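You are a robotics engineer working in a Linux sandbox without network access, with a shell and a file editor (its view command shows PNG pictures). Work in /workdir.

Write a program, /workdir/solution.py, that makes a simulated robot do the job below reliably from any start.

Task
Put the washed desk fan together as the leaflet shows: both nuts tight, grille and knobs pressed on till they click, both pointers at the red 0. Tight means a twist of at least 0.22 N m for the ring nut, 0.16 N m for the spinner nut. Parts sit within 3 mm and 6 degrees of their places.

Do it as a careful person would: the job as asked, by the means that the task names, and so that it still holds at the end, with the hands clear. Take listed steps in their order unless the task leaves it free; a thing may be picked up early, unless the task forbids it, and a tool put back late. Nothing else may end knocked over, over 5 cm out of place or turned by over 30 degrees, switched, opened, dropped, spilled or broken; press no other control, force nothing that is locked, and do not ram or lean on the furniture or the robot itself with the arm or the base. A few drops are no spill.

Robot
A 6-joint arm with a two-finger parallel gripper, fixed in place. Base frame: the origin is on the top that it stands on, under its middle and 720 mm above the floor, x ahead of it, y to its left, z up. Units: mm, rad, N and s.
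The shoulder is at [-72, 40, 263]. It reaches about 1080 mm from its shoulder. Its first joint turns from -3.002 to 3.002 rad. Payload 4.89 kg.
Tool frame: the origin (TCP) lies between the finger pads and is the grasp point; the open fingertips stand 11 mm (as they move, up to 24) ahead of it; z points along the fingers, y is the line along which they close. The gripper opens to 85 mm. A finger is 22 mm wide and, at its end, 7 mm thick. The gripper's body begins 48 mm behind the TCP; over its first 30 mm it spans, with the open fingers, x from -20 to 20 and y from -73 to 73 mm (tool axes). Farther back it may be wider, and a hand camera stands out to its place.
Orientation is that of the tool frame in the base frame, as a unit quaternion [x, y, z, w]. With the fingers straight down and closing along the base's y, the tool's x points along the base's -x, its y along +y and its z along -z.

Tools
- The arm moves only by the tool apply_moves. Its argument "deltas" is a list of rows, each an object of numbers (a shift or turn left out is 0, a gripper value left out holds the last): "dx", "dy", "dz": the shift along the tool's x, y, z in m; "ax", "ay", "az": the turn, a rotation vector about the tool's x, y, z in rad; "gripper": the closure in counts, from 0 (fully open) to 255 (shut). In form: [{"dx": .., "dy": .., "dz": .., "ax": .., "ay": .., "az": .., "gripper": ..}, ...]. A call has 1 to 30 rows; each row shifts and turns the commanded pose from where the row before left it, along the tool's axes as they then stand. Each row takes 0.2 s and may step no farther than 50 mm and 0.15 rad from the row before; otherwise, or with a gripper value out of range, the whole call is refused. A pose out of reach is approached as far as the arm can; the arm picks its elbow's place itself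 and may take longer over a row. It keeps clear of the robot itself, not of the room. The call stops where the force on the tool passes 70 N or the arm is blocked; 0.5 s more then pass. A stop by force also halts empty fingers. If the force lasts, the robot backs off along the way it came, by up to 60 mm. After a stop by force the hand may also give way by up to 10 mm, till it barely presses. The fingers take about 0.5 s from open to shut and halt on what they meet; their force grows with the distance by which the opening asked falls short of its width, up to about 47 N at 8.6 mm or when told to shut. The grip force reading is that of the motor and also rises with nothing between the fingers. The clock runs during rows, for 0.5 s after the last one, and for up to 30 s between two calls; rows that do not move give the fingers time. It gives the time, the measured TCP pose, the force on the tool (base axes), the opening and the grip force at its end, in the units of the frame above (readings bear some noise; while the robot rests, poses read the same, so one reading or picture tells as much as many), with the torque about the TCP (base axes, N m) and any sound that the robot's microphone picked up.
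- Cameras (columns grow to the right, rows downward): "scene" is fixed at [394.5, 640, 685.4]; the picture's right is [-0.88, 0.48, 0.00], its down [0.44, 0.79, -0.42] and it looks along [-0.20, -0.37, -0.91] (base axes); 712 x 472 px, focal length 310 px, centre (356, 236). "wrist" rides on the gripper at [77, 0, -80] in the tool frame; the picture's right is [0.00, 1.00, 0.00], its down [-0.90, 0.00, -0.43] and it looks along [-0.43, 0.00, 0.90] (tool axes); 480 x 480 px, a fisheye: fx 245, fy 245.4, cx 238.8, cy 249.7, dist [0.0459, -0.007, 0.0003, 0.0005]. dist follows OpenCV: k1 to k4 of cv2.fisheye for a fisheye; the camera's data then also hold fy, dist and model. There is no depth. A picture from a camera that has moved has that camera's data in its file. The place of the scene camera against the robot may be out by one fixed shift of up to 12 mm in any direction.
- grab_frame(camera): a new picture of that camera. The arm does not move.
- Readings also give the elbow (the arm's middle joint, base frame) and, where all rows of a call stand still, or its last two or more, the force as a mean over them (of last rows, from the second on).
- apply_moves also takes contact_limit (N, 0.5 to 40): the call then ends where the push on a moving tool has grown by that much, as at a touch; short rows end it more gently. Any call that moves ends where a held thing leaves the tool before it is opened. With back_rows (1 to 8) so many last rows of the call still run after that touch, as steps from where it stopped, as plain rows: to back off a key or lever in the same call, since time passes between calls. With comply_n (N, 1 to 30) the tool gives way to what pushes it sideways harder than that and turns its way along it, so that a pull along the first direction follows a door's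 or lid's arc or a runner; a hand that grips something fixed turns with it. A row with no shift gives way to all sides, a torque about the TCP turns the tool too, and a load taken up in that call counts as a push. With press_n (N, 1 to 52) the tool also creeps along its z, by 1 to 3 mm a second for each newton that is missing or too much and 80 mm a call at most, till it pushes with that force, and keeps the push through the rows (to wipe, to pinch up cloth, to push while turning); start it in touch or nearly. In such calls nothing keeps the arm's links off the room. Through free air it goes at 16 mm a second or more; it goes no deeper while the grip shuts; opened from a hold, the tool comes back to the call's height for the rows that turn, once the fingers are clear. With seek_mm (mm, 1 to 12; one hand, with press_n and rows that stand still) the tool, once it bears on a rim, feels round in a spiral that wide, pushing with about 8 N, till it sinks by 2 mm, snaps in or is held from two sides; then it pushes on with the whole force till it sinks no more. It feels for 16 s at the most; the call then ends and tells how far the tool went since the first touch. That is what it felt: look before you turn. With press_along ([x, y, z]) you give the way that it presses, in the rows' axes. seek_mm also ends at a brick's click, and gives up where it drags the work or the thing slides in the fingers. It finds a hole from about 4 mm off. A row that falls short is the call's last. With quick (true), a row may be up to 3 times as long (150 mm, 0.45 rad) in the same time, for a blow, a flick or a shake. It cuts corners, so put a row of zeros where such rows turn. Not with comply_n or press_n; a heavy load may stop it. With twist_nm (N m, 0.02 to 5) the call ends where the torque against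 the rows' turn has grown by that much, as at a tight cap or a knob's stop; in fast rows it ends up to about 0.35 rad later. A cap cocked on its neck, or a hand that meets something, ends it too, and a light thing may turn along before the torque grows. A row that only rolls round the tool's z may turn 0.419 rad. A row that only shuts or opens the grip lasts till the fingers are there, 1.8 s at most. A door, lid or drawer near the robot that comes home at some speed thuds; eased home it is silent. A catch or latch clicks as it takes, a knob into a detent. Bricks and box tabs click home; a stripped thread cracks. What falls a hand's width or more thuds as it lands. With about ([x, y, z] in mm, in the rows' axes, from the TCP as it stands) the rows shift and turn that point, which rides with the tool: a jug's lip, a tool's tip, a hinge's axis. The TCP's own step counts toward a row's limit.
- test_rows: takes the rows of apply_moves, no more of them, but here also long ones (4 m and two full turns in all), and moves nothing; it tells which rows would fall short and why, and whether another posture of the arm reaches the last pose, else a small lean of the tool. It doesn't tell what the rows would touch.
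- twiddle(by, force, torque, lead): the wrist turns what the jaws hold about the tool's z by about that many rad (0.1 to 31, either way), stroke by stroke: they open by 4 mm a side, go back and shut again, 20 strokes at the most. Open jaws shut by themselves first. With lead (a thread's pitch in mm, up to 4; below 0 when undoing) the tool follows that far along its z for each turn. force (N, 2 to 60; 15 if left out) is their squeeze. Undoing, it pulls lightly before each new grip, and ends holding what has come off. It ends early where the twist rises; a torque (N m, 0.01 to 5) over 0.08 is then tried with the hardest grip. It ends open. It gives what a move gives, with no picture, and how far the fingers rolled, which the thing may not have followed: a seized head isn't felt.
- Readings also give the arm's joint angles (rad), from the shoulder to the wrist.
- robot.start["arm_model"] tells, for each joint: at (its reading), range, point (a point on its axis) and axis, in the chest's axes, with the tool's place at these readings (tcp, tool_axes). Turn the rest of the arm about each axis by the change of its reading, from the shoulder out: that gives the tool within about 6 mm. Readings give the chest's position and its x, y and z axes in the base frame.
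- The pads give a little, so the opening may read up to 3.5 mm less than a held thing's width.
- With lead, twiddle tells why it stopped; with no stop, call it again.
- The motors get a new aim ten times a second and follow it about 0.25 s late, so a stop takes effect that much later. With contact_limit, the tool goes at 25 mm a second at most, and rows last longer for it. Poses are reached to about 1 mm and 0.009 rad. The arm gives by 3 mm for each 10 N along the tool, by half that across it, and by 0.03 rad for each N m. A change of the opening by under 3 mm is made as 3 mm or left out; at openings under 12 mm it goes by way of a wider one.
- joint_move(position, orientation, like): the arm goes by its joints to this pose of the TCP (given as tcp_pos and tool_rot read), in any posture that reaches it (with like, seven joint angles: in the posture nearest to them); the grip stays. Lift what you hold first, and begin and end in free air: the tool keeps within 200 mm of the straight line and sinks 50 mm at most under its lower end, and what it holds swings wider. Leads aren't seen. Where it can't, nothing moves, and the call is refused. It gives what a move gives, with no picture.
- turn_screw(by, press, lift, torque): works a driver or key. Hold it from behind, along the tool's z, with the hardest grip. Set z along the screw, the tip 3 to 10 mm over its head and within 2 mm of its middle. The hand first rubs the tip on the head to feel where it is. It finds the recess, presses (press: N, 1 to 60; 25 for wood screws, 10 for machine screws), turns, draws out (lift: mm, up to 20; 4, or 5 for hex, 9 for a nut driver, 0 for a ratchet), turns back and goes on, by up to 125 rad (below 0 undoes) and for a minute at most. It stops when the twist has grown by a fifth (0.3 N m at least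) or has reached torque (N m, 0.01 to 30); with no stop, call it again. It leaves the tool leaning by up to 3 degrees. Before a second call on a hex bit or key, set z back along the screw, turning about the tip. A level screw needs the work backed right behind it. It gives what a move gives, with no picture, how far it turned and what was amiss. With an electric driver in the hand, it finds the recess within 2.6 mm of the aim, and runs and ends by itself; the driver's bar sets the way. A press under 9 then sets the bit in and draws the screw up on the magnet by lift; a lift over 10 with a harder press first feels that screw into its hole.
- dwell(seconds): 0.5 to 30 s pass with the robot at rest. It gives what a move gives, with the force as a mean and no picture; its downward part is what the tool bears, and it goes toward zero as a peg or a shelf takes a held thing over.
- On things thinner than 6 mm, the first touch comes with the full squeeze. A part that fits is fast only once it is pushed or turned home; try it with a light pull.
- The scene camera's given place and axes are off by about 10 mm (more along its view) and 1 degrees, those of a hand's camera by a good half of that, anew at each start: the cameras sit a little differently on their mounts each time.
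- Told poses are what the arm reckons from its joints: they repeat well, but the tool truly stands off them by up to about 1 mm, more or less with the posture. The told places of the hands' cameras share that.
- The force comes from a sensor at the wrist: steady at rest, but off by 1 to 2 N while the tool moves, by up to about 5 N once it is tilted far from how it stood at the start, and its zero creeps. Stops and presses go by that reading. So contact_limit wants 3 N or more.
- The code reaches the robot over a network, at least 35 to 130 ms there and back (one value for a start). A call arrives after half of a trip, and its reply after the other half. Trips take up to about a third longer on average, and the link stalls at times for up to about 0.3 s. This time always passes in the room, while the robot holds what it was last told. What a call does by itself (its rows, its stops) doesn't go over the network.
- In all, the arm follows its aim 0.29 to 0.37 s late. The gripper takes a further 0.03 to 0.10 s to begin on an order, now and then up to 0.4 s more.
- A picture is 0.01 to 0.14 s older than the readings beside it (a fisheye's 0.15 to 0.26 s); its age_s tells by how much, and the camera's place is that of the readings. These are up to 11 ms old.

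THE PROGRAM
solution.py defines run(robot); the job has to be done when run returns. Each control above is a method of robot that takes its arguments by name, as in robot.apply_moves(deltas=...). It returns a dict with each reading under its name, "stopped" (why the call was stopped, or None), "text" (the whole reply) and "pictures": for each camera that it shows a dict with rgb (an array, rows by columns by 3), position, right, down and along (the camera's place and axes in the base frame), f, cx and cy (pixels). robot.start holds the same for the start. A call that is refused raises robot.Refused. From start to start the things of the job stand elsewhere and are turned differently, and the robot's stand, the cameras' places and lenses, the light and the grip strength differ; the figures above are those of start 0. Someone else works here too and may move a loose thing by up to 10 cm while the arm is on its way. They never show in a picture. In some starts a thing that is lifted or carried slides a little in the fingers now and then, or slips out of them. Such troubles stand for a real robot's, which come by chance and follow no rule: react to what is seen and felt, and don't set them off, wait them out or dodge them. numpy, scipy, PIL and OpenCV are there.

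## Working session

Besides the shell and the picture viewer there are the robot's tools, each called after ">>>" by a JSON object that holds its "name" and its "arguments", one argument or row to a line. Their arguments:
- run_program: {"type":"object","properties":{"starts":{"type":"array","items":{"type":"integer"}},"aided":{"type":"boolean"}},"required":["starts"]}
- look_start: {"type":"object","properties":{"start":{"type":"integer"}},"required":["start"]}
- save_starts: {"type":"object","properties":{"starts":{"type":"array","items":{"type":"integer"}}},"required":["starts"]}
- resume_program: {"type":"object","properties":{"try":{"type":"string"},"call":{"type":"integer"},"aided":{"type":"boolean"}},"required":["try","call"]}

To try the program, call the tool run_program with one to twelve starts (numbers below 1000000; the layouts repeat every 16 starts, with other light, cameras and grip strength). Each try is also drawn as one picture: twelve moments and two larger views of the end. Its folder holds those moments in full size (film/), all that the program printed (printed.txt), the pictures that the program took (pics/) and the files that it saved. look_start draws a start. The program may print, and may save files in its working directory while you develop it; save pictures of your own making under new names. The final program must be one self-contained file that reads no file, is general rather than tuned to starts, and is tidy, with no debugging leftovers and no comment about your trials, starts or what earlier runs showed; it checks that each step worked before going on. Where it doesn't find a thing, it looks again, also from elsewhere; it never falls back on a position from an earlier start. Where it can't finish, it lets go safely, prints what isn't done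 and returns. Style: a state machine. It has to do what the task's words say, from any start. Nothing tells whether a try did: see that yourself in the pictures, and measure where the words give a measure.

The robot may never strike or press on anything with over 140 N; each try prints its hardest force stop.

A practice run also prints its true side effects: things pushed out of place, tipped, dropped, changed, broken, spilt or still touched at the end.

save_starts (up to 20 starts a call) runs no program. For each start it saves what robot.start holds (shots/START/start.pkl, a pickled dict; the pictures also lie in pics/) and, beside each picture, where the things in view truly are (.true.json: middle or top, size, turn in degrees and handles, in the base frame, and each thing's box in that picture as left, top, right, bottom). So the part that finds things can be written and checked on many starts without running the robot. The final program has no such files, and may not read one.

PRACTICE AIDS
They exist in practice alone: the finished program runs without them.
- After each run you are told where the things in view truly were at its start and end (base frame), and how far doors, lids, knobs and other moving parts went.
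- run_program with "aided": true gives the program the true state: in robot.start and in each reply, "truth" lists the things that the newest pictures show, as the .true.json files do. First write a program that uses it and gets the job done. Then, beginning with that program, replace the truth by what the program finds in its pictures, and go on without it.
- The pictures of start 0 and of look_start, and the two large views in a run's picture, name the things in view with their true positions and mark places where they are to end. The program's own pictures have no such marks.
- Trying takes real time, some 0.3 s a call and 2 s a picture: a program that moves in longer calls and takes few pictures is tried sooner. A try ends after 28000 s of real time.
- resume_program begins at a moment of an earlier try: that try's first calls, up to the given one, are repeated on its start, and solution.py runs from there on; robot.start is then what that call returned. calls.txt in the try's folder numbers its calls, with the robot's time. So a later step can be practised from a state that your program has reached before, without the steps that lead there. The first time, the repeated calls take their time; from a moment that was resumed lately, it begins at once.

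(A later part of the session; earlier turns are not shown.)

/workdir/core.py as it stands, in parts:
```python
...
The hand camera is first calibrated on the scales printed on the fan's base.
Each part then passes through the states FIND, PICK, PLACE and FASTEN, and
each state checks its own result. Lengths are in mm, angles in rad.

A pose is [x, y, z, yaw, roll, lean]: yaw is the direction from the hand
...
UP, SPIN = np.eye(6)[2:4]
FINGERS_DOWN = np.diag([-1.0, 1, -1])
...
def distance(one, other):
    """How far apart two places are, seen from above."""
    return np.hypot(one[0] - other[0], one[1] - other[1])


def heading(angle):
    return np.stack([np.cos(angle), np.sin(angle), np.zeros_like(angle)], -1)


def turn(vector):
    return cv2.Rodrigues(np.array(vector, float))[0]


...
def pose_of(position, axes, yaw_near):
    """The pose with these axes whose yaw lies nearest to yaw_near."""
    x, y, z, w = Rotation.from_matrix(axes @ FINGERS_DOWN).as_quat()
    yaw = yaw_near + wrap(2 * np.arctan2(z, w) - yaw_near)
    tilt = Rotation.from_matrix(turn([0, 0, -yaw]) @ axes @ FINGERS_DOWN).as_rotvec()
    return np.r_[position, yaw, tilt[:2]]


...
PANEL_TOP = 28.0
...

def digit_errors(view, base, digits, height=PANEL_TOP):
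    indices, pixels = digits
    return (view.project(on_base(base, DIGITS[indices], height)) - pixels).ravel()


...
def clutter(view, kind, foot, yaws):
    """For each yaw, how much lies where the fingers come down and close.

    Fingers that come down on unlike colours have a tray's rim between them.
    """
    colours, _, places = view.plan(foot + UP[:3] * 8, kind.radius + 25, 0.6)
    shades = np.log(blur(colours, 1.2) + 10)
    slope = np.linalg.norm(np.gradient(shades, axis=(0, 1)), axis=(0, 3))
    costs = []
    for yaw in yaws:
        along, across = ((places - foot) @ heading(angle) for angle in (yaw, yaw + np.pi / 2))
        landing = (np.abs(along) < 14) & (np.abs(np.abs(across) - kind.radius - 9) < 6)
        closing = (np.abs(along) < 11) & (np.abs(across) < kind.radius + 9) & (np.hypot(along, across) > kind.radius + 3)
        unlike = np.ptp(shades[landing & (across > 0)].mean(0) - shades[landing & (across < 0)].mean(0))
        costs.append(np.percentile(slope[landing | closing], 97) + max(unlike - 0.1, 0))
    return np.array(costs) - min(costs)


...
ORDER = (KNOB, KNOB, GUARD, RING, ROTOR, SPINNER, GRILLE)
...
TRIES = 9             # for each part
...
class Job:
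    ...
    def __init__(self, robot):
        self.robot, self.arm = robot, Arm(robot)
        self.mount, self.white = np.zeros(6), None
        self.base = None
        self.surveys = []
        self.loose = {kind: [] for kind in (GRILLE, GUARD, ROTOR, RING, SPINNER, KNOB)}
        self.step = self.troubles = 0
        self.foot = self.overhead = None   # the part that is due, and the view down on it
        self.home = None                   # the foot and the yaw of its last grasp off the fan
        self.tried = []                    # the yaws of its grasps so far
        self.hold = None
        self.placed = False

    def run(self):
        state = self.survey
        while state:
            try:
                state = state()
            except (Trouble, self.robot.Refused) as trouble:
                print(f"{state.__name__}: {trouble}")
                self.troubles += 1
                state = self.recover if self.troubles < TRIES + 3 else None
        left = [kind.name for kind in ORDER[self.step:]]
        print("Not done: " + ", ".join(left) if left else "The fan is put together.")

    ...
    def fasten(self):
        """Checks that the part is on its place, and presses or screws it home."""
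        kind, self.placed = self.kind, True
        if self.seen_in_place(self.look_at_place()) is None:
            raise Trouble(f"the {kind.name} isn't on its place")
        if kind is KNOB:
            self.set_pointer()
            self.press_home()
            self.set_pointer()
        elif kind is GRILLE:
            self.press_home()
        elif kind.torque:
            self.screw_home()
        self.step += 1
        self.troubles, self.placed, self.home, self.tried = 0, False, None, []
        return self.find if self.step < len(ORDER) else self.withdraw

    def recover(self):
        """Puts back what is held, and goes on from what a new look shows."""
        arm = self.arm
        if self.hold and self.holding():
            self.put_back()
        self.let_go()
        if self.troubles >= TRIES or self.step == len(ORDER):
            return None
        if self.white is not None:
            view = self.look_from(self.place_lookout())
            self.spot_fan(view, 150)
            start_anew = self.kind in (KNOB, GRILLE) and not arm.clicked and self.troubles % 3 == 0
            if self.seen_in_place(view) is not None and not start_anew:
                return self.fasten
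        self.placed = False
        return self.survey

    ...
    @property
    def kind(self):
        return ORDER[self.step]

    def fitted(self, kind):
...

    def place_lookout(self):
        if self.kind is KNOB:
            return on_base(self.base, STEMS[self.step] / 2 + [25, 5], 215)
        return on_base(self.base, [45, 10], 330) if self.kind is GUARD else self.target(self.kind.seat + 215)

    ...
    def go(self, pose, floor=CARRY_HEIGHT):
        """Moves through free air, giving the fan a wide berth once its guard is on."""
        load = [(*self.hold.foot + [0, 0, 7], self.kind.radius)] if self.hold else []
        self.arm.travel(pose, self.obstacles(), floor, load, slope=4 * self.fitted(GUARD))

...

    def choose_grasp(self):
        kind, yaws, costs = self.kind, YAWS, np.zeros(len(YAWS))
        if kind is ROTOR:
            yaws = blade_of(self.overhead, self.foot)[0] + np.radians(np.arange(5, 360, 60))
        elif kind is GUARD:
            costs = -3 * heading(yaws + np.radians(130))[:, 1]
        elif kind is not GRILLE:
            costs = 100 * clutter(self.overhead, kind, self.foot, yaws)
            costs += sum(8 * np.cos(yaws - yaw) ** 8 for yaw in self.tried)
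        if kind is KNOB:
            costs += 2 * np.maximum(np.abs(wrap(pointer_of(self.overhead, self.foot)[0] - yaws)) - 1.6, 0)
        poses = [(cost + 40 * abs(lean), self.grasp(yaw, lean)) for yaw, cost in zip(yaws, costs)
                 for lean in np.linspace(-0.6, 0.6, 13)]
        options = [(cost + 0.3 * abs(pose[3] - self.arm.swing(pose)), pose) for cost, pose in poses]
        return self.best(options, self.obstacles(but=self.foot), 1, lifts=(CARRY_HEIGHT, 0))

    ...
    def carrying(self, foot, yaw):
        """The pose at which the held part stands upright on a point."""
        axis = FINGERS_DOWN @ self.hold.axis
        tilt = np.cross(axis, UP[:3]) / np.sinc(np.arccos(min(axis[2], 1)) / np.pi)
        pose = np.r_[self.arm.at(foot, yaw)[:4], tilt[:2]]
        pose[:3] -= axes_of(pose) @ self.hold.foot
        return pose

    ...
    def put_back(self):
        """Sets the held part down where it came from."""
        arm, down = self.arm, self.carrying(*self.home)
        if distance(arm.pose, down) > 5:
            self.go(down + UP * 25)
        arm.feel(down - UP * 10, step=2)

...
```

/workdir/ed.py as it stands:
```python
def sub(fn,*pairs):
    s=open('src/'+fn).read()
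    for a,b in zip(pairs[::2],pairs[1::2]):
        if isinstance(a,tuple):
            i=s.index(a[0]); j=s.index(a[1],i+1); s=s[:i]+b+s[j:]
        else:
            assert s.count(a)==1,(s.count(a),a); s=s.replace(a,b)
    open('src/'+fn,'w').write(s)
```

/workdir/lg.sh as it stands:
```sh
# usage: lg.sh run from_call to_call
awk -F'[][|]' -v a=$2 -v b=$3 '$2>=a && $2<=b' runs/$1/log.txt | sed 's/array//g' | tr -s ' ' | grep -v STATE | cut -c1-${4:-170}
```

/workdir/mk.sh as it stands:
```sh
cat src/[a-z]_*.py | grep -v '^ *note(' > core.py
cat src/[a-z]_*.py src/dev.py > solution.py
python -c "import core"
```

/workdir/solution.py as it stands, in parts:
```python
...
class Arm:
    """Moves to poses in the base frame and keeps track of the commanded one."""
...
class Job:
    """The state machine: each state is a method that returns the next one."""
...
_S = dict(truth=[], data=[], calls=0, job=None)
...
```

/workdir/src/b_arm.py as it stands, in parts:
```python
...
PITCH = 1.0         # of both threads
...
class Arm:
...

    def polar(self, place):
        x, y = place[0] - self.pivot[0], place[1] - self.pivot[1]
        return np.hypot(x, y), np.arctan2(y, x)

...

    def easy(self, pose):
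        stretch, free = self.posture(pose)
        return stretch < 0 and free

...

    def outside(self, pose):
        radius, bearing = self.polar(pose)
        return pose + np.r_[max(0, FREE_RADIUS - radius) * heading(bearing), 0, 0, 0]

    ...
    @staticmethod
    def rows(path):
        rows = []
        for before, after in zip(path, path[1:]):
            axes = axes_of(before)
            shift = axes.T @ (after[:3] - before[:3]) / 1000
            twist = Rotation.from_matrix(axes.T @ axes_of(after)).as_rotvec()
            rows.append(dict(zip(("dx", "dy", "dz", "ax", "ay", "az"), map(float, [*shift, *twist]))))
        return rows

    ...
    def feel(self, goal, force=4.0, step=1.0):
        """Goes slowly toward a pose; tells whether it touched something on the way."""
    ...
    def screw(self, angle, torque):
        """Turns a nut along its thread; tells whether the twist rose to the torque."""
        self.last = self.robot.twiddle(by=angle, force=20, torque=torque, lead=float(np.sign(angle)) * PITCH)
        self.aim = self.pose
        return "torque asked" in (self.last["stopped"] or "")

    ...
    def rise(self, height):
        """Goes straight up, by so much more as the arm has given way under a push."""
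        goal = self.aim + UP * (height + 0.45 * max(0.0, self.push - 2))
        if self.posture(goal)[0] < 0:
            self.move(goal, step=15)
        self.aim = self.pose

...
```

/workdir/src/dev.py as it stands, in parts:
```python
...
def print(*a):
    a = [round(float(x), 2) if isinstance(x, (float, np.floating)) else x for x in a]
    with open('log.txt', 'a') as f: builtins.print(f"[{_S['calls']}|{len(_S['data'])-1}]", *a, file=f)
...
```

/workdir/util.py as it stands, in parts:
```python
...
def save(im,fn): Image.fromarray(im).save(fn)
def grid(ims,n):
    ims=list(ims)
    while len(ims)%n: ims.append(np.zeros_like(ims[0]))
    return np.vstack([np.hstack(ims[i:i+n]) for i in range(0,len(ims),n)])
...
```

```bash
cd /workdir && python - <<'EOF'
from ed import sub
sub('a_head.py',
'    x, y, z, w = Rotation.from_matrix(axes @ FINGERS_DOWN).as_quat()','    z, w = Rotation.from_matrix(axes @ FINGERS_DOWN).as_quat()[2:]',
'def heading(angle):\n','def heading(angle):\n    """The level unit vector in a direction."""\n',
'def turn(vector):\n','def turn(vector):\n    """The matrix of a rotation vector."""\n',
'''Each part then passes through the states FIND, PICK, PLACE and FASTEN, and
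each state checks its own result. Lengths are in mm, angles in rad.
''','''Each part then passes through the states find, pick, place and fasten. Each
state checks its own result; where that is amiss, the state recover puts back
what is held and looks anew. Lengths are in mm, angles in rad.
''')
sub('b_arm.py',
'    def polar(self, place):\n','    def polar(self, place):\n        """A place\'s distance and bearing from the first joint."""\n',
'    def easy(self, pose):\n','    def easy(self, pose):\n        """Whether a pose suits both the elbow and the last joint."""\n',
'    def outside(self, pose):\n','    def outside(self, pose):\n        """The nearest pose from which the arm is free to rise."""\n',
'    def rows(path):\n','    def rows(path):\n        """The rows of apply_moves that lead along poses."""\n',
'lead=float(np.sign(angle)) * PITCH)','lead=PITCH)',
'Turns a nut along its thread;','Turns a nut down its thread;')
sub('d_base.py',
'def digit_errors(view, base, digits, height=PANEL_TOP):\n','def digit_errors(view, base, digits, height=PANEL_TOP):\n    """By how many pixels a base\'s digits miss those that were read."""\n')
sub('e_parts.py',
'''    costs = []
    for yaw in yaws:
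''','''    beside = np.linalg.norm((places - foot)[..., :2], axis=-1) > kind.radius + 3
    costs = []
    for yaw in yaws:
''',
' & (np.hypot(along, across) > kind.radius + 3)',' & beside')
sub('f_job.py',
'    def run(self):\n        state','    def run(self):\n        """Steps through the states, and prints how far the job got."""\n        state',
'''        if self.troubles >= TRIES or self.step == len(ORDER):
            return None
''','''        if self.troubles >= TRIES or self.step == len(ORDER):
            return self.withdraw
''',
'''        self.troubles, self.placed, self.home, self.tried = 0, False, None, []
''','''        self.placed = self.arm.clicked = False
        self.troubles, self.home, self.tried = 0, None, []
''',
'    def kind(self):\n','    def kind(self):\n        """The kind of part that is due."""\n',
'    def place_lookout(self):\n','    def place_lookout(self):\n        """Where the camera sees both the due part\'s place and the marks that locate the fan."""\n',
'    def choose_grasp(self):\n','    def choose_grasp(self):\n        """The most upright grasp that is in reach and leaves the fingers room."""\n',
('        """Sets the held part down where it came from."""','        arm.feel(down - UP * 10'),
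'''        """Sets the held part down where it came from or, failing that, straight below."""
        arm, down = self.arm, self.carrying(*self.home)
        if self.troubles > TRIES:
            down = arm.aim + UP * (down - arm.aim)
        elif distance(arm.pose, down) > 5:
            self.go(down + UP * 25)
''',
'''        self.base = None
        self.surveys = []
''','''        self.base = None                   # the fan's x, y and yaw
        self.surveys = []
''',
'''        self.placed = False

    def run''','''        self.placed = False                # whether the part that is due has been left on the fan

    def run''')
EOF
sh mk.sh; awk 'length>120 {print FILENAME": "FNR": "length}' core.py; python - <<'EOF'
import glob,re,collections
C=collections.defaultdict(collections.Counter)
for f in sorted(glob.glob('/workdir/runs/03*/log.txt')):
    st=None
    for l in open(f):
        m=re.search(r'STATE \w+ (\d)',l)
        if m: st=m.group(1)
        m=re.search(r'\] press (\d+) .*True',l)
        if m: C[st][int(m.group(1))]+=1
print({k:sorted(v.items()) for k,v in C.items()})
EOF
grep -h "weight" runs/03*/log.txt | awk '{print $3}' | sort -n | awk '{a[NR]=$1} END{print a[1],a[int(NR*.5)],a[int(NR*.95)],a[NR-3],a[NR-2],a[NR-1],a[NR],NR}'
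```

```text
{'0': [(15, 2), (25, 26), (34, 23), (42, 1)], '1': [(25, 20), (34, 30), (42, 2)], '6': [(25, 17), (34, 18), (42, 13)]}
-1.4 0.8 1.8 2.1 2.1 2.2 2.8 368
```

```bash
cd /workdir && cp core.py solution.py && cp core.py final_v1.py && md5sum solution.py
```

```text
6e1be1e1d564a982e030efed44ea1a73  solution.py
```

>>> {"name": "run_program", "arguments": {
  "starts": [73,74,75,76,77,78,79,80,81,82,83,84]
}}

```text
start 73: the program ran to its end; ended at 910 s after 352 calls; force stops 0; side effects: none; picture: runs/037_start73/film.png
truly, at the start (base frame, mm): desk fan base middle [466.0, 286.0, 89.0], turned 6.0 degrees; rear guard middle [760.0, 236.0, 22.0], turned -2.0 degrees; three-winged rotor middle [249.0, 427.0, 20.0], turned -158.0 degrees; pointer knob middle [919.0, 396.0, 10.0], turned -144.0 degrees; pointer knob middle [767.0, 454.0, 14.0], turned -177.0 degrees; ring nut middle [643.0, 438.0, 12.0], turned -140.0 degrees; spinner nut middle [71.0, 456.0, 13.0], turned -11.0 degrees; front grille middle [138.0, 270.0, 40.0], turned -178.0 degrees; teal parts tray middle [186.0, 336.0, 7.0], turned -178.0 degrees
truly, at the end (base frame, mm): desk fan base middle [459.0, 288.0, 89.0], turned 6.0 degrees; rear guard middle [456.0, 322.0, 130.0], turned -162.0 degrees; three-winged rotor middle [454.0, 325.0, 152.0], turned -178.0 degrees; pointer knob middle [426.0, 197.0, 38.0], turned 7.0 degrees; pointer knob middle [510.0, 206.0, 38.0], turned 5.0 degrees; ring nut middle [456.0, 321.0, 123.0], turned -160.0 degrees; front grille middle [456.0, 322.0, 176.0], turned 158.0 degrees; teal parts tray middle [186.0, 336.0, 7.0], turned -178.0 degrees
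The fan is put together.

start 74: the program ran to its end; ended at 930 s after 367 calls; force stops 0; side effects: none; picture: runs/037_start74/film.png
truly, at the start (base frame, mm): desk fan base middle [485.0, 365.0, 89.0], turned 176.0 degrees; rear guard middle [828.0, 283.0, 22.0], turned -174.0 degrees; three-winged rotor middle [270.0, 409.0, 20.0], turned -167.0 degrees; pointer knob middle [898.0, 454.0, 14.0], turned 149.0 degrees; pointer knob middle [704.0, 460.0, 14.0], turned 26.0 degrees; ring nut middle [663.0, 344.0, 12.0], turned -176.0 degrees; spinner nut middle [98.0, 401.0, 13.0], turned -79.0 degrees; front grille middle [136.0, 270.0, 40.0], turned 173.0 degrees; teal parts tray middle [193.0, 329.0, 7.0], turned 173.0 degrees; desk fan leaflet middle [497.0, -53.0, 133.0], turned 172.0 degrees
truly, at the end (base frame, mm): desk fan base middle [481.0, 359.0, 89.0], turned 172.0 degrees; rear guard middle [476.0, 326.0, 130.0], turned -141.0 degrees; three-winged rotor middle [474.0, 330.0, 152.0], turned -179.0 degrees; pointer knob middle [535.0, 438.0, 38.0], turned 171.0 degrees; pointer knob middle [452.0, 451.0, 38.0], turned 173.0 degrees; ring nut middle [476.0, 326.0, 123.0], turned -135.0 degrees; front grille middle [476.0, 326.0, 176.0], turned 144.0 degrees; teal parts tray middle [193.0, 329.0, 7.0], turned 173.0 degrees
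The fan is put together.

start 75: the program ran to its end; ended at 607 s after 328 calls; force stops 0; side effects: none; picture: runs/037_start75/film.png
truly, at the start (base frame, mm): desk fan base middle [419.0, 276.0, 89.0], turned -3.0 degrees; rear guard middle [780.0, 302.0, 22.0], turned 174.0 degrees; three-winged rotor middle [210.0, 423.0, 20.0], turned -162.0 degrees; pointer knob middle [863.0, 490.0, 14.0], turned -33.0 degrees; pointer knob middle [694.0, 460.0, 14.0], turned -57.0 degrees; ring nut middle [610.0, 430.0, 12.0], turned 89.0 degrees; spinner nut middle [41.0, 453.0, 13.0], turned 113.0 degrees; front grille middle [89.0, 273.0, 40.0], turned 178.0 degrees; teal parts tray middle [141.0, 337.0, 7.0], turned 178.0 degrees
truly, at the end (base frame, mm): desk fan base middle [419.0, 276.0, 89.0], turned -3.0 degrees; rear guard middle [780.0, 302.0, 22.0], turned 174.0 degrees; three-winged rotor middle [210.0, 423.0, 20.0], turned -162.0 degrees; pointer knob middle [373.0, 192.0, 38.0], turned -2.0 degrees; pointer knob middle [319.0, 311.0, 14.0], turned 23.0 degrees; ring nut middle [610.0, 430.0, 12.0], turned 89.0 degrees; spinner nut middle [41.0, 453.0, 13.0], turned 113.0 degrees; front grille middle [89.0, 273.0, 40.0], turned 178.0 degrees; teal parts tray middle [141.0, 337.0, 7.0], turned 178.0 degrees
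truly, parts that move: pedal bin lid turns from 0 (shut) to 94 (open) degrees: -0 at the start, -0 to -0 on the way, -0 at the end
place: stopped in row 17: the held thing left the tool; the commanded pose is now the measured one
pick: the hand can't get there
pick: the hand can't get there
pick: the hand can't get there
pick: the hand can't get there
pick: the hand can't get there
pick: the hand can't get there
pick: the hand can't get there
pick: the hand can't get there
pick: the hand can't get there
Not done: knob, rear guard, ring nut, rotor, spinner nut, front grille

start 76: the program ran to its end; ended at 988 s after 420 calls; force stops 0; side effects: none; picture: runs/037_start76/film.png
truly, at the start (base frame, mm): desk fan base middle [425.0, 356.0, 89.0], turned -170.0 degrees; rear guard middle [756.0, 258.0, 22.0], turned 174.0 degrees; three-winged rotor middle [207.0, 431.0, 20.0], turned -160.0 degrees; pointer knob middle [841.0, 521.0, 10.0], turned -133.0 degrees; pointer knob middle [767.0, 402.0, 14.0], turned 170.0 degrees; ring nut middle [608.0, 391.0, 12.0], turned 40.0 degrees; spinner nut middle [15.0, 469.0, 13.0], turned -103.0 degrees; front grille middle [90.0, 277.0, 40.0], turned -180.0 degrees; desk fan leaflet middle [472.0, -31.0, 133.0], turned -176.0 degrees; blue parts tray middle [704.0, 340.0, 7.0], turned 165.0 degrees
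truly, at the end (base frame, mm): desk fan base middle [422.0, 350.0, 89.0], turned -175.0 degrees; rear guard middle [425.0, 316.0, 130.0], turned -163.0 degrees; three-winged rotor middle [423.0, 321.0, 152.0], turned -176.0 degrees; pointer knob middle [456.0, 440.0, 38.0], turned -175.0 degrees; pointer knob middle [372.0, 432.0, 38.0], turned -176.0 degrees; ring nut middle [425.0, 317.0, 123.0], turned 84.0 degrees; spinner nut middle [425.0, 317.0, 177.0], turned -101.0 degrees; front grille middle [425.0, 316.0, 176.0], turned 158.0 degrees; desk fan leaflet middle [472.0, -31.0, 133.0], turned -176.0 degrees; blue parts tray middle [704.0, 340.0, 7.0], turned 165.0 degrees; teal parts tray middle [140.0, 342.0, 7.0], turned -180.0 degrees
truly, parts that move: pedal bin lid turns from 0 (shut) to 94 (open) degrees: -0 at the start, -0 to -0 on the way, -0 at the end
pick: the front grille is no longer where it was
pick: stopped in row 8: the held thing left the tool; the commanded pose is now the measured one
The fan is put together.

start 77: the program ran to its end; ended at 928 s after 400 calls; force stops 0; side effects: none; picture: runs/037_start77/film.png
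truly, at the start (base frame, mm): desk fan base middle [472.0, 358.0, 89.0], turned -179.0 degrees; rear guard middle [816.0, 246.0, 22.0], turned -63.0 degrees; three-winged rotor middle [271.0, 418.0, 20.0], turned -163.0 degrees; pointer knob middle [863.0, 456.0, 14.0], turned 171.0 degrees; pointer knob middle [748.0, 408.0, 14.0], turned -91.0 degrees; ring nut middle [641.0, 436.0, 12.0], turned 60.0 degrees; spinner nut middle [85.0, 452.0, 13.0], turned 90.0 degrees; front grille middle [146.0, 272.0, 40.0], turned 177.0 degrees; teal parts tray middle [199.0, 333.0, 7.0], turned 177.0 degrees; blue parts tray middle [752.0, 348.0, 7.0], turned 175.0 degrees
truly, at the end (base frame, mm): desk fan base middle [469.0, 354.0, 89.0], turned 175.0 degrees; rear guard middle [467.0, 321.0, 130.0], turned -38.0 degrees; three-winged rotor middle [464.0, 325.0, 152.0], turned -179.0 degrees; pointer knob middle [518.0, 437.0, 38.0], turned 174.0 degrees; pointer knob middle [434.0, 444.0, 38.0], turned 175.0 degrees; ring nut middle [466.0, 321.0, 123.0], turned 81.0 degrees; front grille middle [467.0, 321.0, 176.0], turned 160.0 degrees; teal parts tray middle [199.0, 333.0, 7.0], turned 177.0 degrees
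The fan is put together.

start 78: the program ran to its end; ended at 910 s after 353 calls; force stops 0; side effects: none; picture: runs/037_start78/film.png
truly, at the start (base frame, mm): desk fan base middle [494.0, 343.0, 89.0], turned 180.0 degrees; rear guard middle [783.0, 234.0, 23.0], turned -113.0 degrees; three-winged rotor middle [259.0, 408.0, 20.0], turned -166.0 degrees; pointer knob middle [859.0, 403.0, 14.0], turned 168.0 degrees; pointer knob middle [702.0, 508.0, 10.0], turned -99.0 degrees; ring nut middle [663.0, 438.0, 12.0], turned -84.0 degrees; spinner nut middle [85.0, 485.0, 13.0], turned 103.0 degrees; front grille middle [127.0, 268.0, 40.0], turned 174.0 degrees; desk fan leaflet middle [537.0, -42.0, 133.0], turned 180.0 degrees
truly, at the end (base frame, mm): desk fan base middle [488.0, 342.0, 89.0], turned 177.0 degrees; rear guard middle [485.0, 309.0, 130.0], turned -106.0 degrees; three-winged rotor middle [484.0, 313.0, 152.0], turned 178.0 degrees; pointer knob middle [534.0, 426.0, 38.0], turned 176.0 degrees; pointer knob middle [450.0, 430.0, 38.0], turned 177.0 degrees; ring nut middle [486.0, 308.0, 123.0], turned -39.0 degrees; front grille middle [485.0, 309.0, 176.0], turned 145.0 degrees; desk fan leaflet middle [537.0, -42.0, 133.0], turned 180.0 degrees
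The fan is put together.

start 79: the program ran to its end; ended at 914 s after 355 calls; force stops 0; side effects: none; picture: runs/037_start79/film.png
truly, at the start (base frame, mm): desk fan base middle [459.0, 348.0, 89.0], turned -178.0 degrees; rear guard middle [685.0, 279.0, 22.0], turned 80.0 degrees; three-winged rotor middle [263.0, 420.0, 20.0], turned -160.0 degrees; pointer knob middle [820.0, 367.0, 14.0], turned -116.0 degrees; pointer knob middle [788.0, 433.0, 14.0], turned -123.0 degrees; ring nut middle [704.0, 449.0, 12.0], turned 177.0 degrees; spinner nut middle [92.0, 412.0, 13.0], turned -127.0 degrees; front grille middle [147.0, 266.0, 40.0], turned 180.0 degrees; desk fan leaflet middle [542.0, -21.0, 133.0], turned 165.0 degrees
truly, at the end (base frame, mm): desk fan base middle [454.0, 344.0, 89.0], turned 177.0 degrees; rear guard middle [452.0, 310.0, 130.0], turned 85.0 degrees; three-winged rotor middle [450.0, 315.0, 152.0], turned -179.0 degrees; pointer knob middle [500.0, 428.0, 38.0], turned 177.0 degrees; pointer knob middle [416.0, 432.0, 38.0], turned 177.0 degrees; ring nut middle [452.0, 310.0, 123.0], turned -130.0 degrees; spinner nut middle [452.0, 310.0, 177.0], turned 154.0 degrees; front grille middle [452.0, 310.0, 176.0], turned 163.0 degrees; desk fan leaflet middle [542.0, -21.0, 133.0], turned 165.0 degrees; teal parts tray middle [197.0, 331.0, 7.0], turned 180.0 degrees
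The fan is put together.

start 80: the program ran to its end; ended at 914 s after 365 calls; force stops 0; side effects: none; picture: runs/037_start80/film.png
truly, at the start (base frame, mm): desk fan base middle [475.0, 361.0, 89.0], turned -180.0 degrees; rear guard middle [809.0, 251.0, 22.0], turned 22.0 degrees; three-winged rotor middle [266.0, 403.0, 20.0], turned -166.0 degrees; pointer knob middle [794.0, 396.0, 14.0], turned -177.0 degrees; pointer knob middle [728.0, 437.0, 14.0], turned 117.0 degrees; ring nut middle [657.0, 468.0, 12.0], turned -160.0 degrees; spinner nut middle [117.0, 391.0, 13.0], turned -171.0 degrees; front grille middle [133.0, 263.0, 40.0], turned 174.0 degrees; teal parts tray middle [190.0, 322.0, 7.0], turned 174.0 degrees
truly, at the end (base frame, mm): desk fan base middle [471.0, 356.0, 89.0], turned 174.0 degrees; rear guard middle [467.0, 322.0, 130.0], turned 30.0 degrees; three-winged rotor middle [465.0, 328.0, 152.0], turned -178.0 degrees; pointer knob middle [439.0, 447.0, 38.0], turned 173.0 degrees; pointer knob middle [522.0, 437.0, 38.0], turned 175.0 degrees; ring nut middle [467.0, 323.0, 123.0], turned 107.0 degrees; spinner nut middle [467.0, 323.0, 177.0], turned 89.0 degrees; front grille middle [467.0, 322.0, 176.0], turned 147.0 degrees; blue parts tray middle [733.0, 337.0, 7.0], turned 180.0 degrees; teal parts tray middle [190.0, 322.0, 7.0], turned 174.0 degrees
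The fan is put together.

start 81: the program ran to its end; ended at 930 s after 374 calls; force stops 0; side effects: none; picture: runs/037_start81/film.png
truly, at the start (base frame, mm): desk fan base middle [479.0, 369.0, 89.0], turned -175.0 degrees; rear guard middle [697.0, 303.0, 22.0], turned -178.0 degrees; three-winged rotor middle [248.0, 423.0, 20.0], turned -164.0 degrees; pointer knob middle [834.0, 376.0, 14.0], turned 107.0 degrees; pointer knob middle [733.0, 463.0, 14.0], turned -144.0 degrees; ring nut middle [662.0, 469.0, 12.0], turned 5.0 degrees; spinner nut middle [110.0, 427.0, 13.0], turned -52.0 degrees; front grille middle [121.0, 277.0, 40.0], turned 176.0 degrees; teal parts tray middle [176.0, 339.0, 7.0], turned 176.0 degrees
truly, at the end (base frame, mm): desk fan base middle [476.0, 368.0, 89.0], turned -179.0 degrees; rear guard middle [477.0, 335.0, 130.0], turned -166.0 degrees; three-winged rotor middle [474.0, 339.0, 152.0], turned -178.0 degrees; pointer knob middle [432.0, 453.0, 38.0], turned -179.0 degrees; pointer knob middle [516.0, 455.0, 38.0], turned -179.0 degrees; ring nut middle [476.0, 334.0, 123.0], turned 48.0 degrees; front grille middle [477.0, 335.0, 176.0], turned 150.0 degrees; blue parts tray middle [756.0, 351.0, 7.0], turned -178.0 degrees
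The fan is put together.

start 82: the program ran to its end; ended at 976 s after 396 calls; force stops 0; side effects: none; picture: runs/037_start82/film.png
truly, at the start (base frame, mm): desk fan base middle [466.0, 325.0, 89.0], turned 177.0 degrees; rear guard middle [766.0, 272.0, 22.0], turned -146.0 degrees; three-winged rotor middle [255.0, 432.0, 20.0], turned -160.0 degrees; pointer knob middle [906.0, 425.0, 14.0], turned -69.0 degrees; pointer knob middle [765.0, 441.0, 14.0], turned -51.0 degrees; ring nut middle [708.0, 491.0, 12.0], turned 89.0 degrees; spinner nut middle [117.0, 461.0, 13.0], turned 109.0 degrees; front grille middle [137.0, 279.0, 40.0], turned 180.0 degrees; teal parts tray middle [188.0, 344.0, 7.0], turned 180.0 degrees
truly, at the end (base frame, mm): desk fan base middle [462.0, 322.0, 89.0], turned 174.0 degrees; rear guard middle [459.0, 288.0, 130.0], turned -144.0 degrees; three-winged rotor middle [457.0, 293.0, 152.0], turned 178.0 degrees; pointer knob middle [513.0, 403.0, 38.0], turned 175.0 degrees; pointer knob middle [430.0, 412.0, 38.0], turned 173.0 degrees; ring nut middle [458.0, 289.0, 123.0], turned 2.0 degrees; spinner nut middle [458.0, 289.0, 177.0], turned 39.0 degrees; front grille middle [459.0, 288.0, 176.0], turned 149.0 degrees; teal parts tray middle [188.0, 344.0, 7.0], turned 180.0 degrees
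The fan is put together.

start 83: the program ran to its end; ended at 904 s after 402 calls; force stops 0; side effects: none; picture: runs/037_start83/film.png
truly, at the start (base frame, mm): desk fan base middle [477.0, 268.0, 89.0], turned 176.0 degrees; rear guard middle [813.0, 180.0, 23.0], turned -164.0 degrees; three-winged rotor middle [258.0, 400.0, 20.0], turned -158.0 degrees; pointer knob middle [859.0, 408.0, 14.0], turned 177.0 degrees; pointer knob middle [667.0, 402.0, 14.0], turned 145.0 degrees; ring nut middle [647.0, 284.0, 12.0], turned 108.0 degrees; spinner nut middle [57.0, 434.0, 13.0], turned 158.0 degrees; front grille middle [147.0, 242.0, 40.0], turned -178.0 degrees; teal parts tray middle [194.0, 309.0, 7.0], turned -178.0 degrees
truly, at the end (base frame, mm): desk fan base middle [472.0, 265.0, 89.0], turned 169.0 degrees; rear guard middle [466.0, 232.0, 130.0], turned -164.0 degrees; three-winged rotor middle [465.0, 238.0, 152.0], turned 171.0 degrees; pointer knob middle [447.0, 358.0, 38.0], turned 170.0 degrees; pointer knob middle [530.0, 342.0, 38.0], turned 170.0 degrees; ring nut middle [466.0, 232.0, 123.0], turned 158.0 degrees; front grille middle [466.0, 232.0, 176.0], turned 155.0 degrees; desk fan leaflet middle [424.0, -51.0, 133.0], turned 176.0 degrees; teal parts tray middle [194.0, 309.0, 7.0], turned -178.0 degrees
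pick: the knob is no longer where it was
The fan is put together.

start 84: the program ran to its end; ended at 969 s after 368 calls; force stops 0; side effects: none; picture: runs/037_start84/film.png
truly, at the start (base frame, mm): desk fan base middle [453.0, 360.0, 89.0], turned 179.0 degrees; rear guard middle [798.0, 276.0, 22.0], turned 179.0 degrees; three-winged rotor middle [259.0, 420.0, 20.0], turned -161.0 degrees; pointer knob middle [898.0, 421.0, 14.0], turned 154.0 degrees; pointer knob middle [842.0, 438.0, 14.0], turned 64.0 degrees; ring nut middle [672.0, 370.0, 12.0], turned 173.0 degrees; spinner nut middle [64.0, 415.0, 13.0], turned 97.0 degrees; front grille middle [141.0, 268.0, 40.0], turned 179.0 degrees
truly, at the end (base frame, mm): desk fan base middle [449.0, 353.0, 89.0], turned 173.0 degrees; rear guard middle [445.0, 319.0, 130.0], turned -174.0 degrees; three-winged rotor middle [443.0, 324.0, 152.0], turned -178.0 degrees; pointer knob middle [418.0, 444.0, 38.0], turned 174.0 degrees; pointer knob middle [502.0, 434.0, 38.0], turned 173.0 degrees; ring nut middle [445.0, 320.0, 123.0], turned -134.0 degrees; spinner nut middle [445.0, 320.0, 177.0], turned -32.0 degrees; front grille middle [445.0, 319.0, 176.0], turned 163.0 degrees; desk fan leaflet middle [566.0, 23.0, 133.0], turned 173.0 degrees; teal parts tray middle [192.0, 332.0, 7.0], turned 179.0 degrees
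The fan is put together.
```

```bash
cd /workdir && ls runs/037_start75/pics | head -60 | tr '\n' ' '; sed -n 68,100p runs/037_start75/calls.txt | cut -c1-160
```

```text
000_scene.json 000_scene.png 000_wrist.json 000_wrist.png 002_wrist.json 002_wrist.png 005_wrist.json 005_wrist.png 007_wrist.json 007_wrist.png 011_wrist.json 011_wrist.png 013_wrist.json 013_wrist.png 016_wrist.json 016_wrist.png 018_wrist.json 018_wrist.png 020_wrist.json 020_wrist.png 023_wrist.json 023_wrist.png 025_wrist.json 025_wrist.png 028_wrist.json 028_wrist.png 032_wrist.json 032_wrist.png 042_wrist.json 042_wrist.png 050_wrist.json 050_wrist.png 053_wrist.json 053_wrist.png 055_wrist.json 055_wrist.png 058_wrist.json 058_wrist.png 060_wrist.json 060_wrist.png 064_wrist.json 064_wrist.png 075_wrist.json 075_wrist.png 078_wrist.json 078_wrist.png 080_wrist.json 080_wrist.png 090_wrist.json 090_wrist.png 093_wrist.json 093_wrist.png 109_wrist.json 109_wrist.png 123_wrist.json 123_wrist.png 125_wrist.json 125_wrist.png 128_wrist.json 128_wrist.png 68 123.5 s apply_moves
69 127.3 s apply_moves
70 128.8 s apply_moves
71 130.5 s apply_moves
72 133.2 s apply_moves
73 133.2 s grab_frame
74 135.8 s apply_moves
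75 135.9 s grab_frame
76 136.0 s test_rows
77 137.2 s apply_moves
78 141.3 s apply_moves
79 142.7 s apply_moves
80 143.9 s apply_moves
81 145.2 s apply_moves
82 148.4 s apply_moves
83 149.9 s apply_moves
84 151.1 s apply_moves
85 152.6 s apply_moves
86 154.3 s apply_moves
87 154.3 s test_rows
88 158.4 s apply_moves
89 158.5 s grab_frame
90 160.2 s apply_moves
91 160.4 s test_rows
92 164.4 s apply_moves
93 165.7 s apply_moves
94 167.0 s apply_moves
95 168.2 s apply_moves
96 169.8 s apply_moves
97 172.1 s apply_moves
98 173.8 s apply_moves
99 173.8 s test_rows
100 177.1 s apply_moves
```

View /workdir/runs/037_start75/film.png

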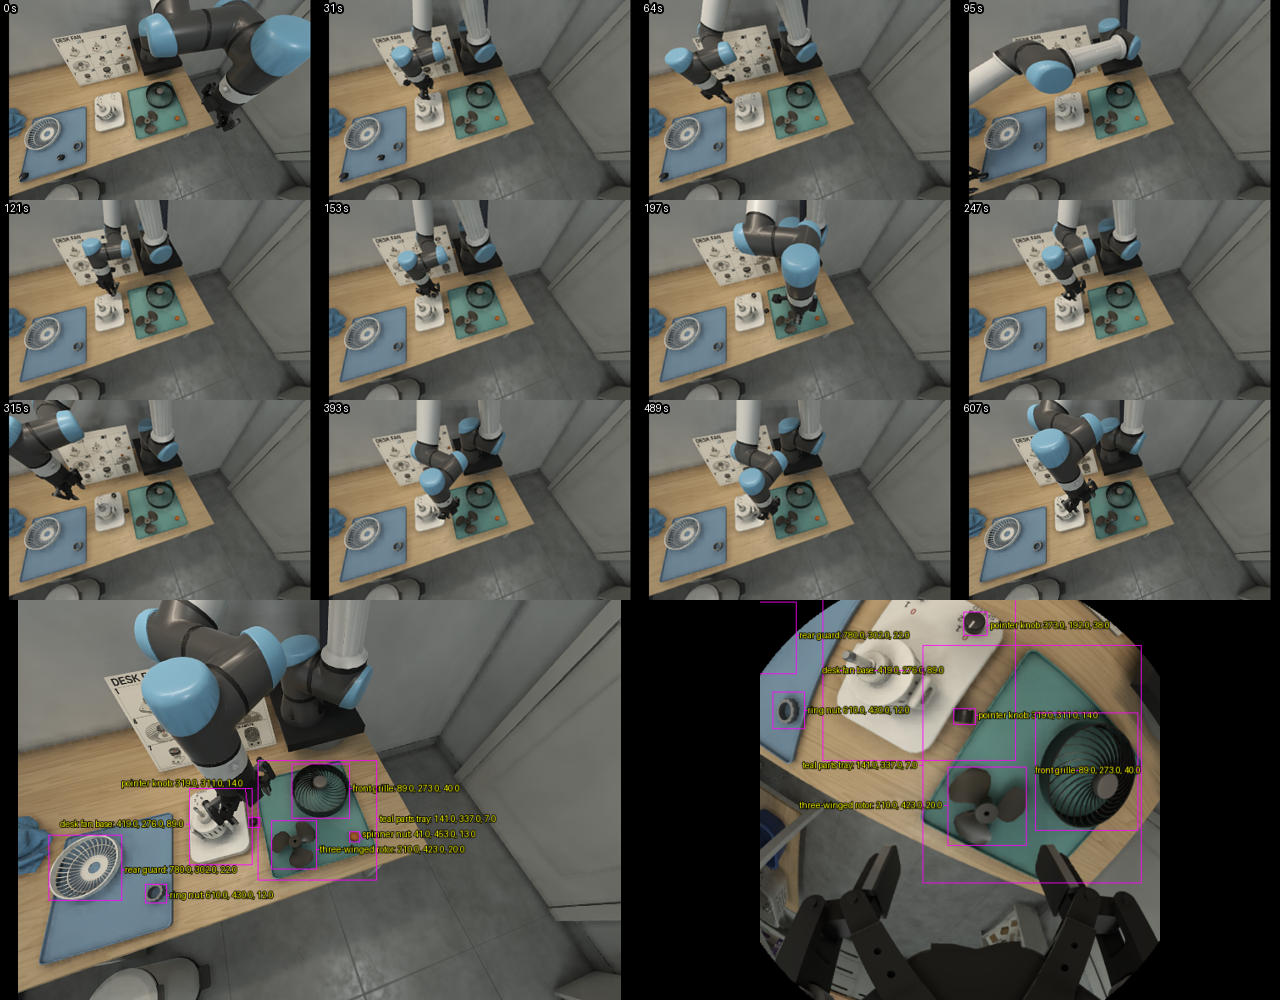

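```bash
cd /workdir && sed -n 22,40p runs/037_start75/calls.txt | tr '\n' ';'; sh mk.sh; cat >> solution.py <<'EOF'
_rec = Job.recover
def recover(self):
    r = self.robot.grab_frame(camera='wrist'); print([(t['name'], t['centre'], t.get('tilt')) for t in r['truth']]); return None
Job.recover = recover
_find = Job.find
def find(self):
    return None if self.step >= 2 else _find(self)
Job.find = find
_move = Arm.move
def move(self, *goals, **k):
    if len(goals) > 5 and _S['job'].hold: print('PATH', np.array(goals)[24:52:2])
    return _move(self, *goals, **k)
Arm.move = move
EOF
python - <<'EOF'
import util,cv2
from PIL import Image; import numpy as np
util.save(cv2.resize(util.grid([np.array(Image.open(f'runs/037_start75/pics/{n}_wrist.png').convert('RGB')) for n in ('025','028','032','042')],4),None,fx=0.8,fy=0.8,interpolation=cv2.INTER_AREA),'pics/v.png')
EOF
```

```text
22 43.2 s apply_moves;23 43.3 s grab_frame;24 45.9 s apply_moves;25 49.9 s apply_moves;26 49.9 s grab_frame;27 51.3 s apply_moves;28 52.5 s apply_moves;29 53.8 s apply_moves;30 56.8 s apply_moves;31 58.3 s apply_moves;32 60.5 s apply_moves;33 64.4 s apply_moves;34 64.5 s grab_frame;35 64.6 s test_rows;36 68.4 s apply_moves;37 69.9 s apply_moves;38 71.6 s apply_moves;39 71.6 s test_rows;40 74.5 s apply_moves;
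```

>>> {"name": "run_program", "arguments": {
  "starts": [75],
  "aided": true
}}

```text
start 75: the program ran to its end; ended at 122 s after 70 calls; force stops 0; side effects: none; picture: runs/038_start75/film.png
truly, at the start (base frame, mm): desk fan base middle [419.0, 276.0, 89.0], turned -3.0 degrees; rear guard middle [780.0, 302.0, 22.0], turned 174.0 degrees; three-winged rotor middle [210.0, 423.0, 20.0], turned -162.0 degrees; pointer knob middle [863.0, 490.0, 14.0], turned -33.0 degrees; pointer knob middle [694.0, 460.0, 14.0], turned -57.0 degrees; ring nut middle [610.0, 430.0, 12.0], turned 89.0 degrees; spinner nut middle [41.0, 453.0, 13.0], turned 113.0 degrees; front grille middle [89.0, 273.0, 40.0], turned 178.0 degrees; teal parts tray middle [141.0, 337.0, 7.0], turned 178.0 degrees
truly, at the end (base frame, mm): desk fan base middle [419.0, 276.0, 89.0], turned -3.0 degrees; rear guard middle [780.0, 302.0, 22.0], turned 174.0 degrees; three-winged rotor middle [210.0, 423.0, 20.0], turned -162.0 degrees; pointer knob middle [807.0, 456.0, 14.0], turned -36.0 degrees; pointer knob middle [373.0, 192.0, 38.0], turned -2.0 degrees; ring nut middle [610.0, 430.0, 12.0], turned 89.0 degrees; spinner nut middle [41.0, 453.0, 13.0], turned 113.0 degrees; front grille middle [89.0, 273.0, 40.0], turned 178.0 degrees; blue parts tray middle [720.0, 353.0, 7.0], turned 178.0 degrees; blue t-shirt middle [1013.0, 161.0, 32.0], its own corners (two of the hem, then the upper outer ends) [[934.0, 157.0, 1.0], [1006.0, 165.0, 1.0], [1062.0, 63.0, 1.0], [958.0, 238.0, 1.0]], the middle of its top edge [1097.0, 139.0, 5.0], 20% lying open
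```

```bash
cd /workdir && sh lg.sh 038_start75 23 60 400; grep -A16 PATH runs/038_start75/log.txt | head -16
```

```text
[24|10] clutter [2. 2. 1. 1. 1. 0. 0. 0. 0. 0. 0. 1. 1. 2. 2. 2. 2. 2.]
[26|11] foot [694.1 460.38 3.42] 0.71 1.05 0.0 T[694. 460. 4.] yaw -57.0 tilt 0
[31|11] gripped [ 0.1 -0.28 0.73 -0. -0.01 -0. ] 27.6 [-0.05 0.45 29.18]
[32|11] weight 1.0
[32|11] PATH [[694.17 460.46 88.18 1.04 -0.01 -0. ]
 [587.57 330.81 92.32 0.76 -0. -0. ]
 [569.88 312.34 100.08 0.72 -0. -0. ]
 [551.86 294.27 107.84 0.68 -0. -0. ]
 [533.52 276.62 115.6 0.63 -0. -0. ]
 [514.87 259.39 123.36 0.59 -0. -0. ]
 [495.91 242.58 131.12 0.55 -0. -0. ]
 [486.32 234.34 135. 0.52 0. 0. ]]
[35|12] PATH [[486.73 233.68 135.28 0.53 0. 0. ]
 [483.81 233.23 133.36 0.59 0. 0. ]
 [477.99 232.31 129.52 0.71 0. 0. ]
 [472.19 231.34 125.68 0.84 0. 0. ]
 [466.4 230.32 121.83 0.96 -0. 0. ]
 [460.62 229.26 117.99 1.09 -0. -0. ]
 [454.86 228.16 114.15 1.21 -0. -0. ]
 [449.12 227.01 110.31 1.33 -0. -0. ]
 [443.4 225.82 109.91 1.46 -0. -0. ]
 [437.69 224.58 109.89 1.58 -0. -0. ]
 [432. 223.3 109.86 1.71 -0.01 -0. ]
 [426.32 221.98 109.83 1.83 -0.01 -0. ]
 [420.67 220.61 109.81 1.96 -0.01 -0. ]
 [417.85 219.91 109.79 2.02 -0.01 -0. ]]
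[37|13] hold [374.14 193.05 60.84] [ 0.18 -0.47 -0.62] [-0. -0.] 0.7 target [373.48 192.93] T[373. 193. 60.] yaw -2.0 tilt 0
[39|14] hold [374.05 192.78 46.53] [ 0.33 -0.07 -0.19] [-0. -0.] 0.71 target [373.48 192.93] T[373. 193. 46.] yaw -2.0 tilt 0
[43|14] touch [373.75 192.48 29.83] [-0.4, 0.0, 0.7]
[48|15] in place [373.78 192.82 29.01] [373.64 192.84 29. ] T[373. 192. 29.] yaw -2.0 tilt 0
[51|16] in place [373.33 192.89 29.06] [373.64 192.84 29. ] T[373. 192. 29.] yaw -2.0 tilt 0
[51|16] pointer error -0.89 base yaw -2.64
[58|16] top [-0.14 -0.14 1.52 -0. -0. -0. ]
[59|16] press 15 [373.9 192.7 71.8 1.52 -0. -0. ] [-3.3, -0.9, 16.0] False
[60|16] HEARD snap
[60|16] press 25 [373.7 192.1 70.9 1.52 0. -0.01] [-2.5, 0.9, 24.2] True
[32|11] PATH [[694.17 460.46  88.18   1.04  -0.01  -0.  ]
 [686.51 449.92  88.18   1.02  -0.01  -0.  ]
 [670.91 429.11  88.18   0.98  -0.    -0.  ]
 [654.95 408.67  88.18   0.94  -0.    -0.  ]
 [638.63 388.62  88.18   0.89  -0.    -0.  ]
 [621.95 368.95  88.18   0.85  -0.    -0.  ]
 [604.93 349.68  88.18   0.81  -0.    -0.  ]
 [587.57 330.81  92.32   0.76  -0.    -0.  ]
 [569.88 312.34 100.08   0.72  -0.    -0.  ]
 [551.86 294.27 107.84   0.68  -0.    -0.  ]
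 [533.52 276.62 115.6    0.63  -0.    -0.  ]
 [514.87 259.39 123.36   0.59  -0.    -0.  ]
 [495.91 242.58 131.12   0.55  -0.    -0.  ]
 [486.32 234.34 135.     0.52   0.     0.  ]]
[35|12] PATH [[486.73 233.68 135.28   0.53   0.     0.  ]
 [483.81 233.23 133.36   0.59   0.     0.  ]
```

View /workdir/pics/v.png

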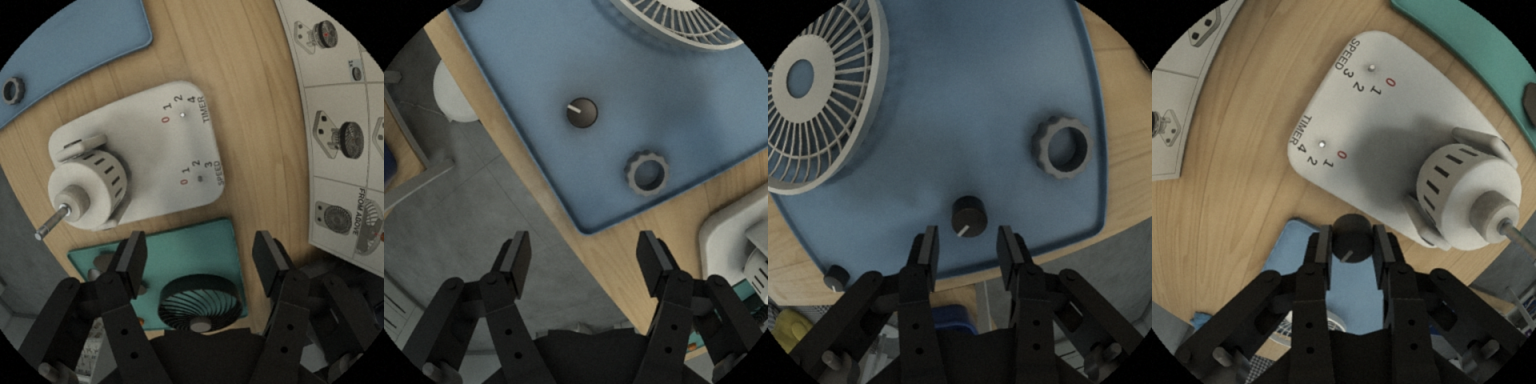

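```bash
cd /workdir && python - <<'EOF'
import glob,re,numpy as np,collections
C=collections.defaultdict(list); N=collections.Counter()
for f in sorted(glob.glob('/workdir/runs/03[1-6]*/log.txt')):
    st=None; k=0
    for l in open(f):
        m=re.search(r'STATE (\w+) (\d)',l)
        if m: st=int(m.group(2)); k=0; N[st]+=m.group(1)=='place'
        m=re.search(r'hold \[(.*?)\] \[(.*?)\]',l)
        if m:
            d=np.array(m.group(2).split(),float)
            if abs(d[2])>2.5 or np.hypot(*d[:2])>2.5: C[st].append(f"{f.split('/')[-2][1:].replace('_start','_')}#{k}:{d[0]:.0f},{d[2]:.0f}")
            k+=1
for s in sorted(N): print(s,N[s],*C[s])
EOF
```

```text
0 52 31_33#0:0,-3
1 52 32_43#0:3,1
2 57 31_17#0:-2,1 31_30#0:-6,1 31_31#0:5,0 31_32#0:-7,1 31_33#0:-2,10 31_34#0:5,0 32_17#0:-3,8 32_36#0:5,1 32_37#0:-6,0 32_40#0:6,1 32_41#0:-6,1 32_42#0:4,0 32_43#0:-3,0 32_46#0:-5,2 33_46#0:-6,2 33_48#0:-5,1 33_50#0:3,1 33_52#0:-6,0 33_53#0:-6,1 34_57#0:-8,1 35_56#0:4,2 35_57#0:-2,4 35_57#1:-1,3 35_57#2:2,3 35_57#3:0,3 35_58#0:5,1 36_62#0:-5,1 36_65#0:-3,1 36_66#0:3,1 36_68#0:-5,4 36_69#0:3,1 36_70#0:2,1 36_72#0:6,0
3 52 35_60#1:0,-4
4 54 31_30#0:-0,4 31_31#0:-1,4 34_57#1:-3,1 35_56#0:0,6
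5 49 35_60#2:7,0 35_60#3:-6,-1 36_68#0:-1,-3
6 52 31_32#0:0,3 33_51#0:0,3 34_57#0:0,5 35_56#0:0,4 36_69#1:-0,4
7 0
```

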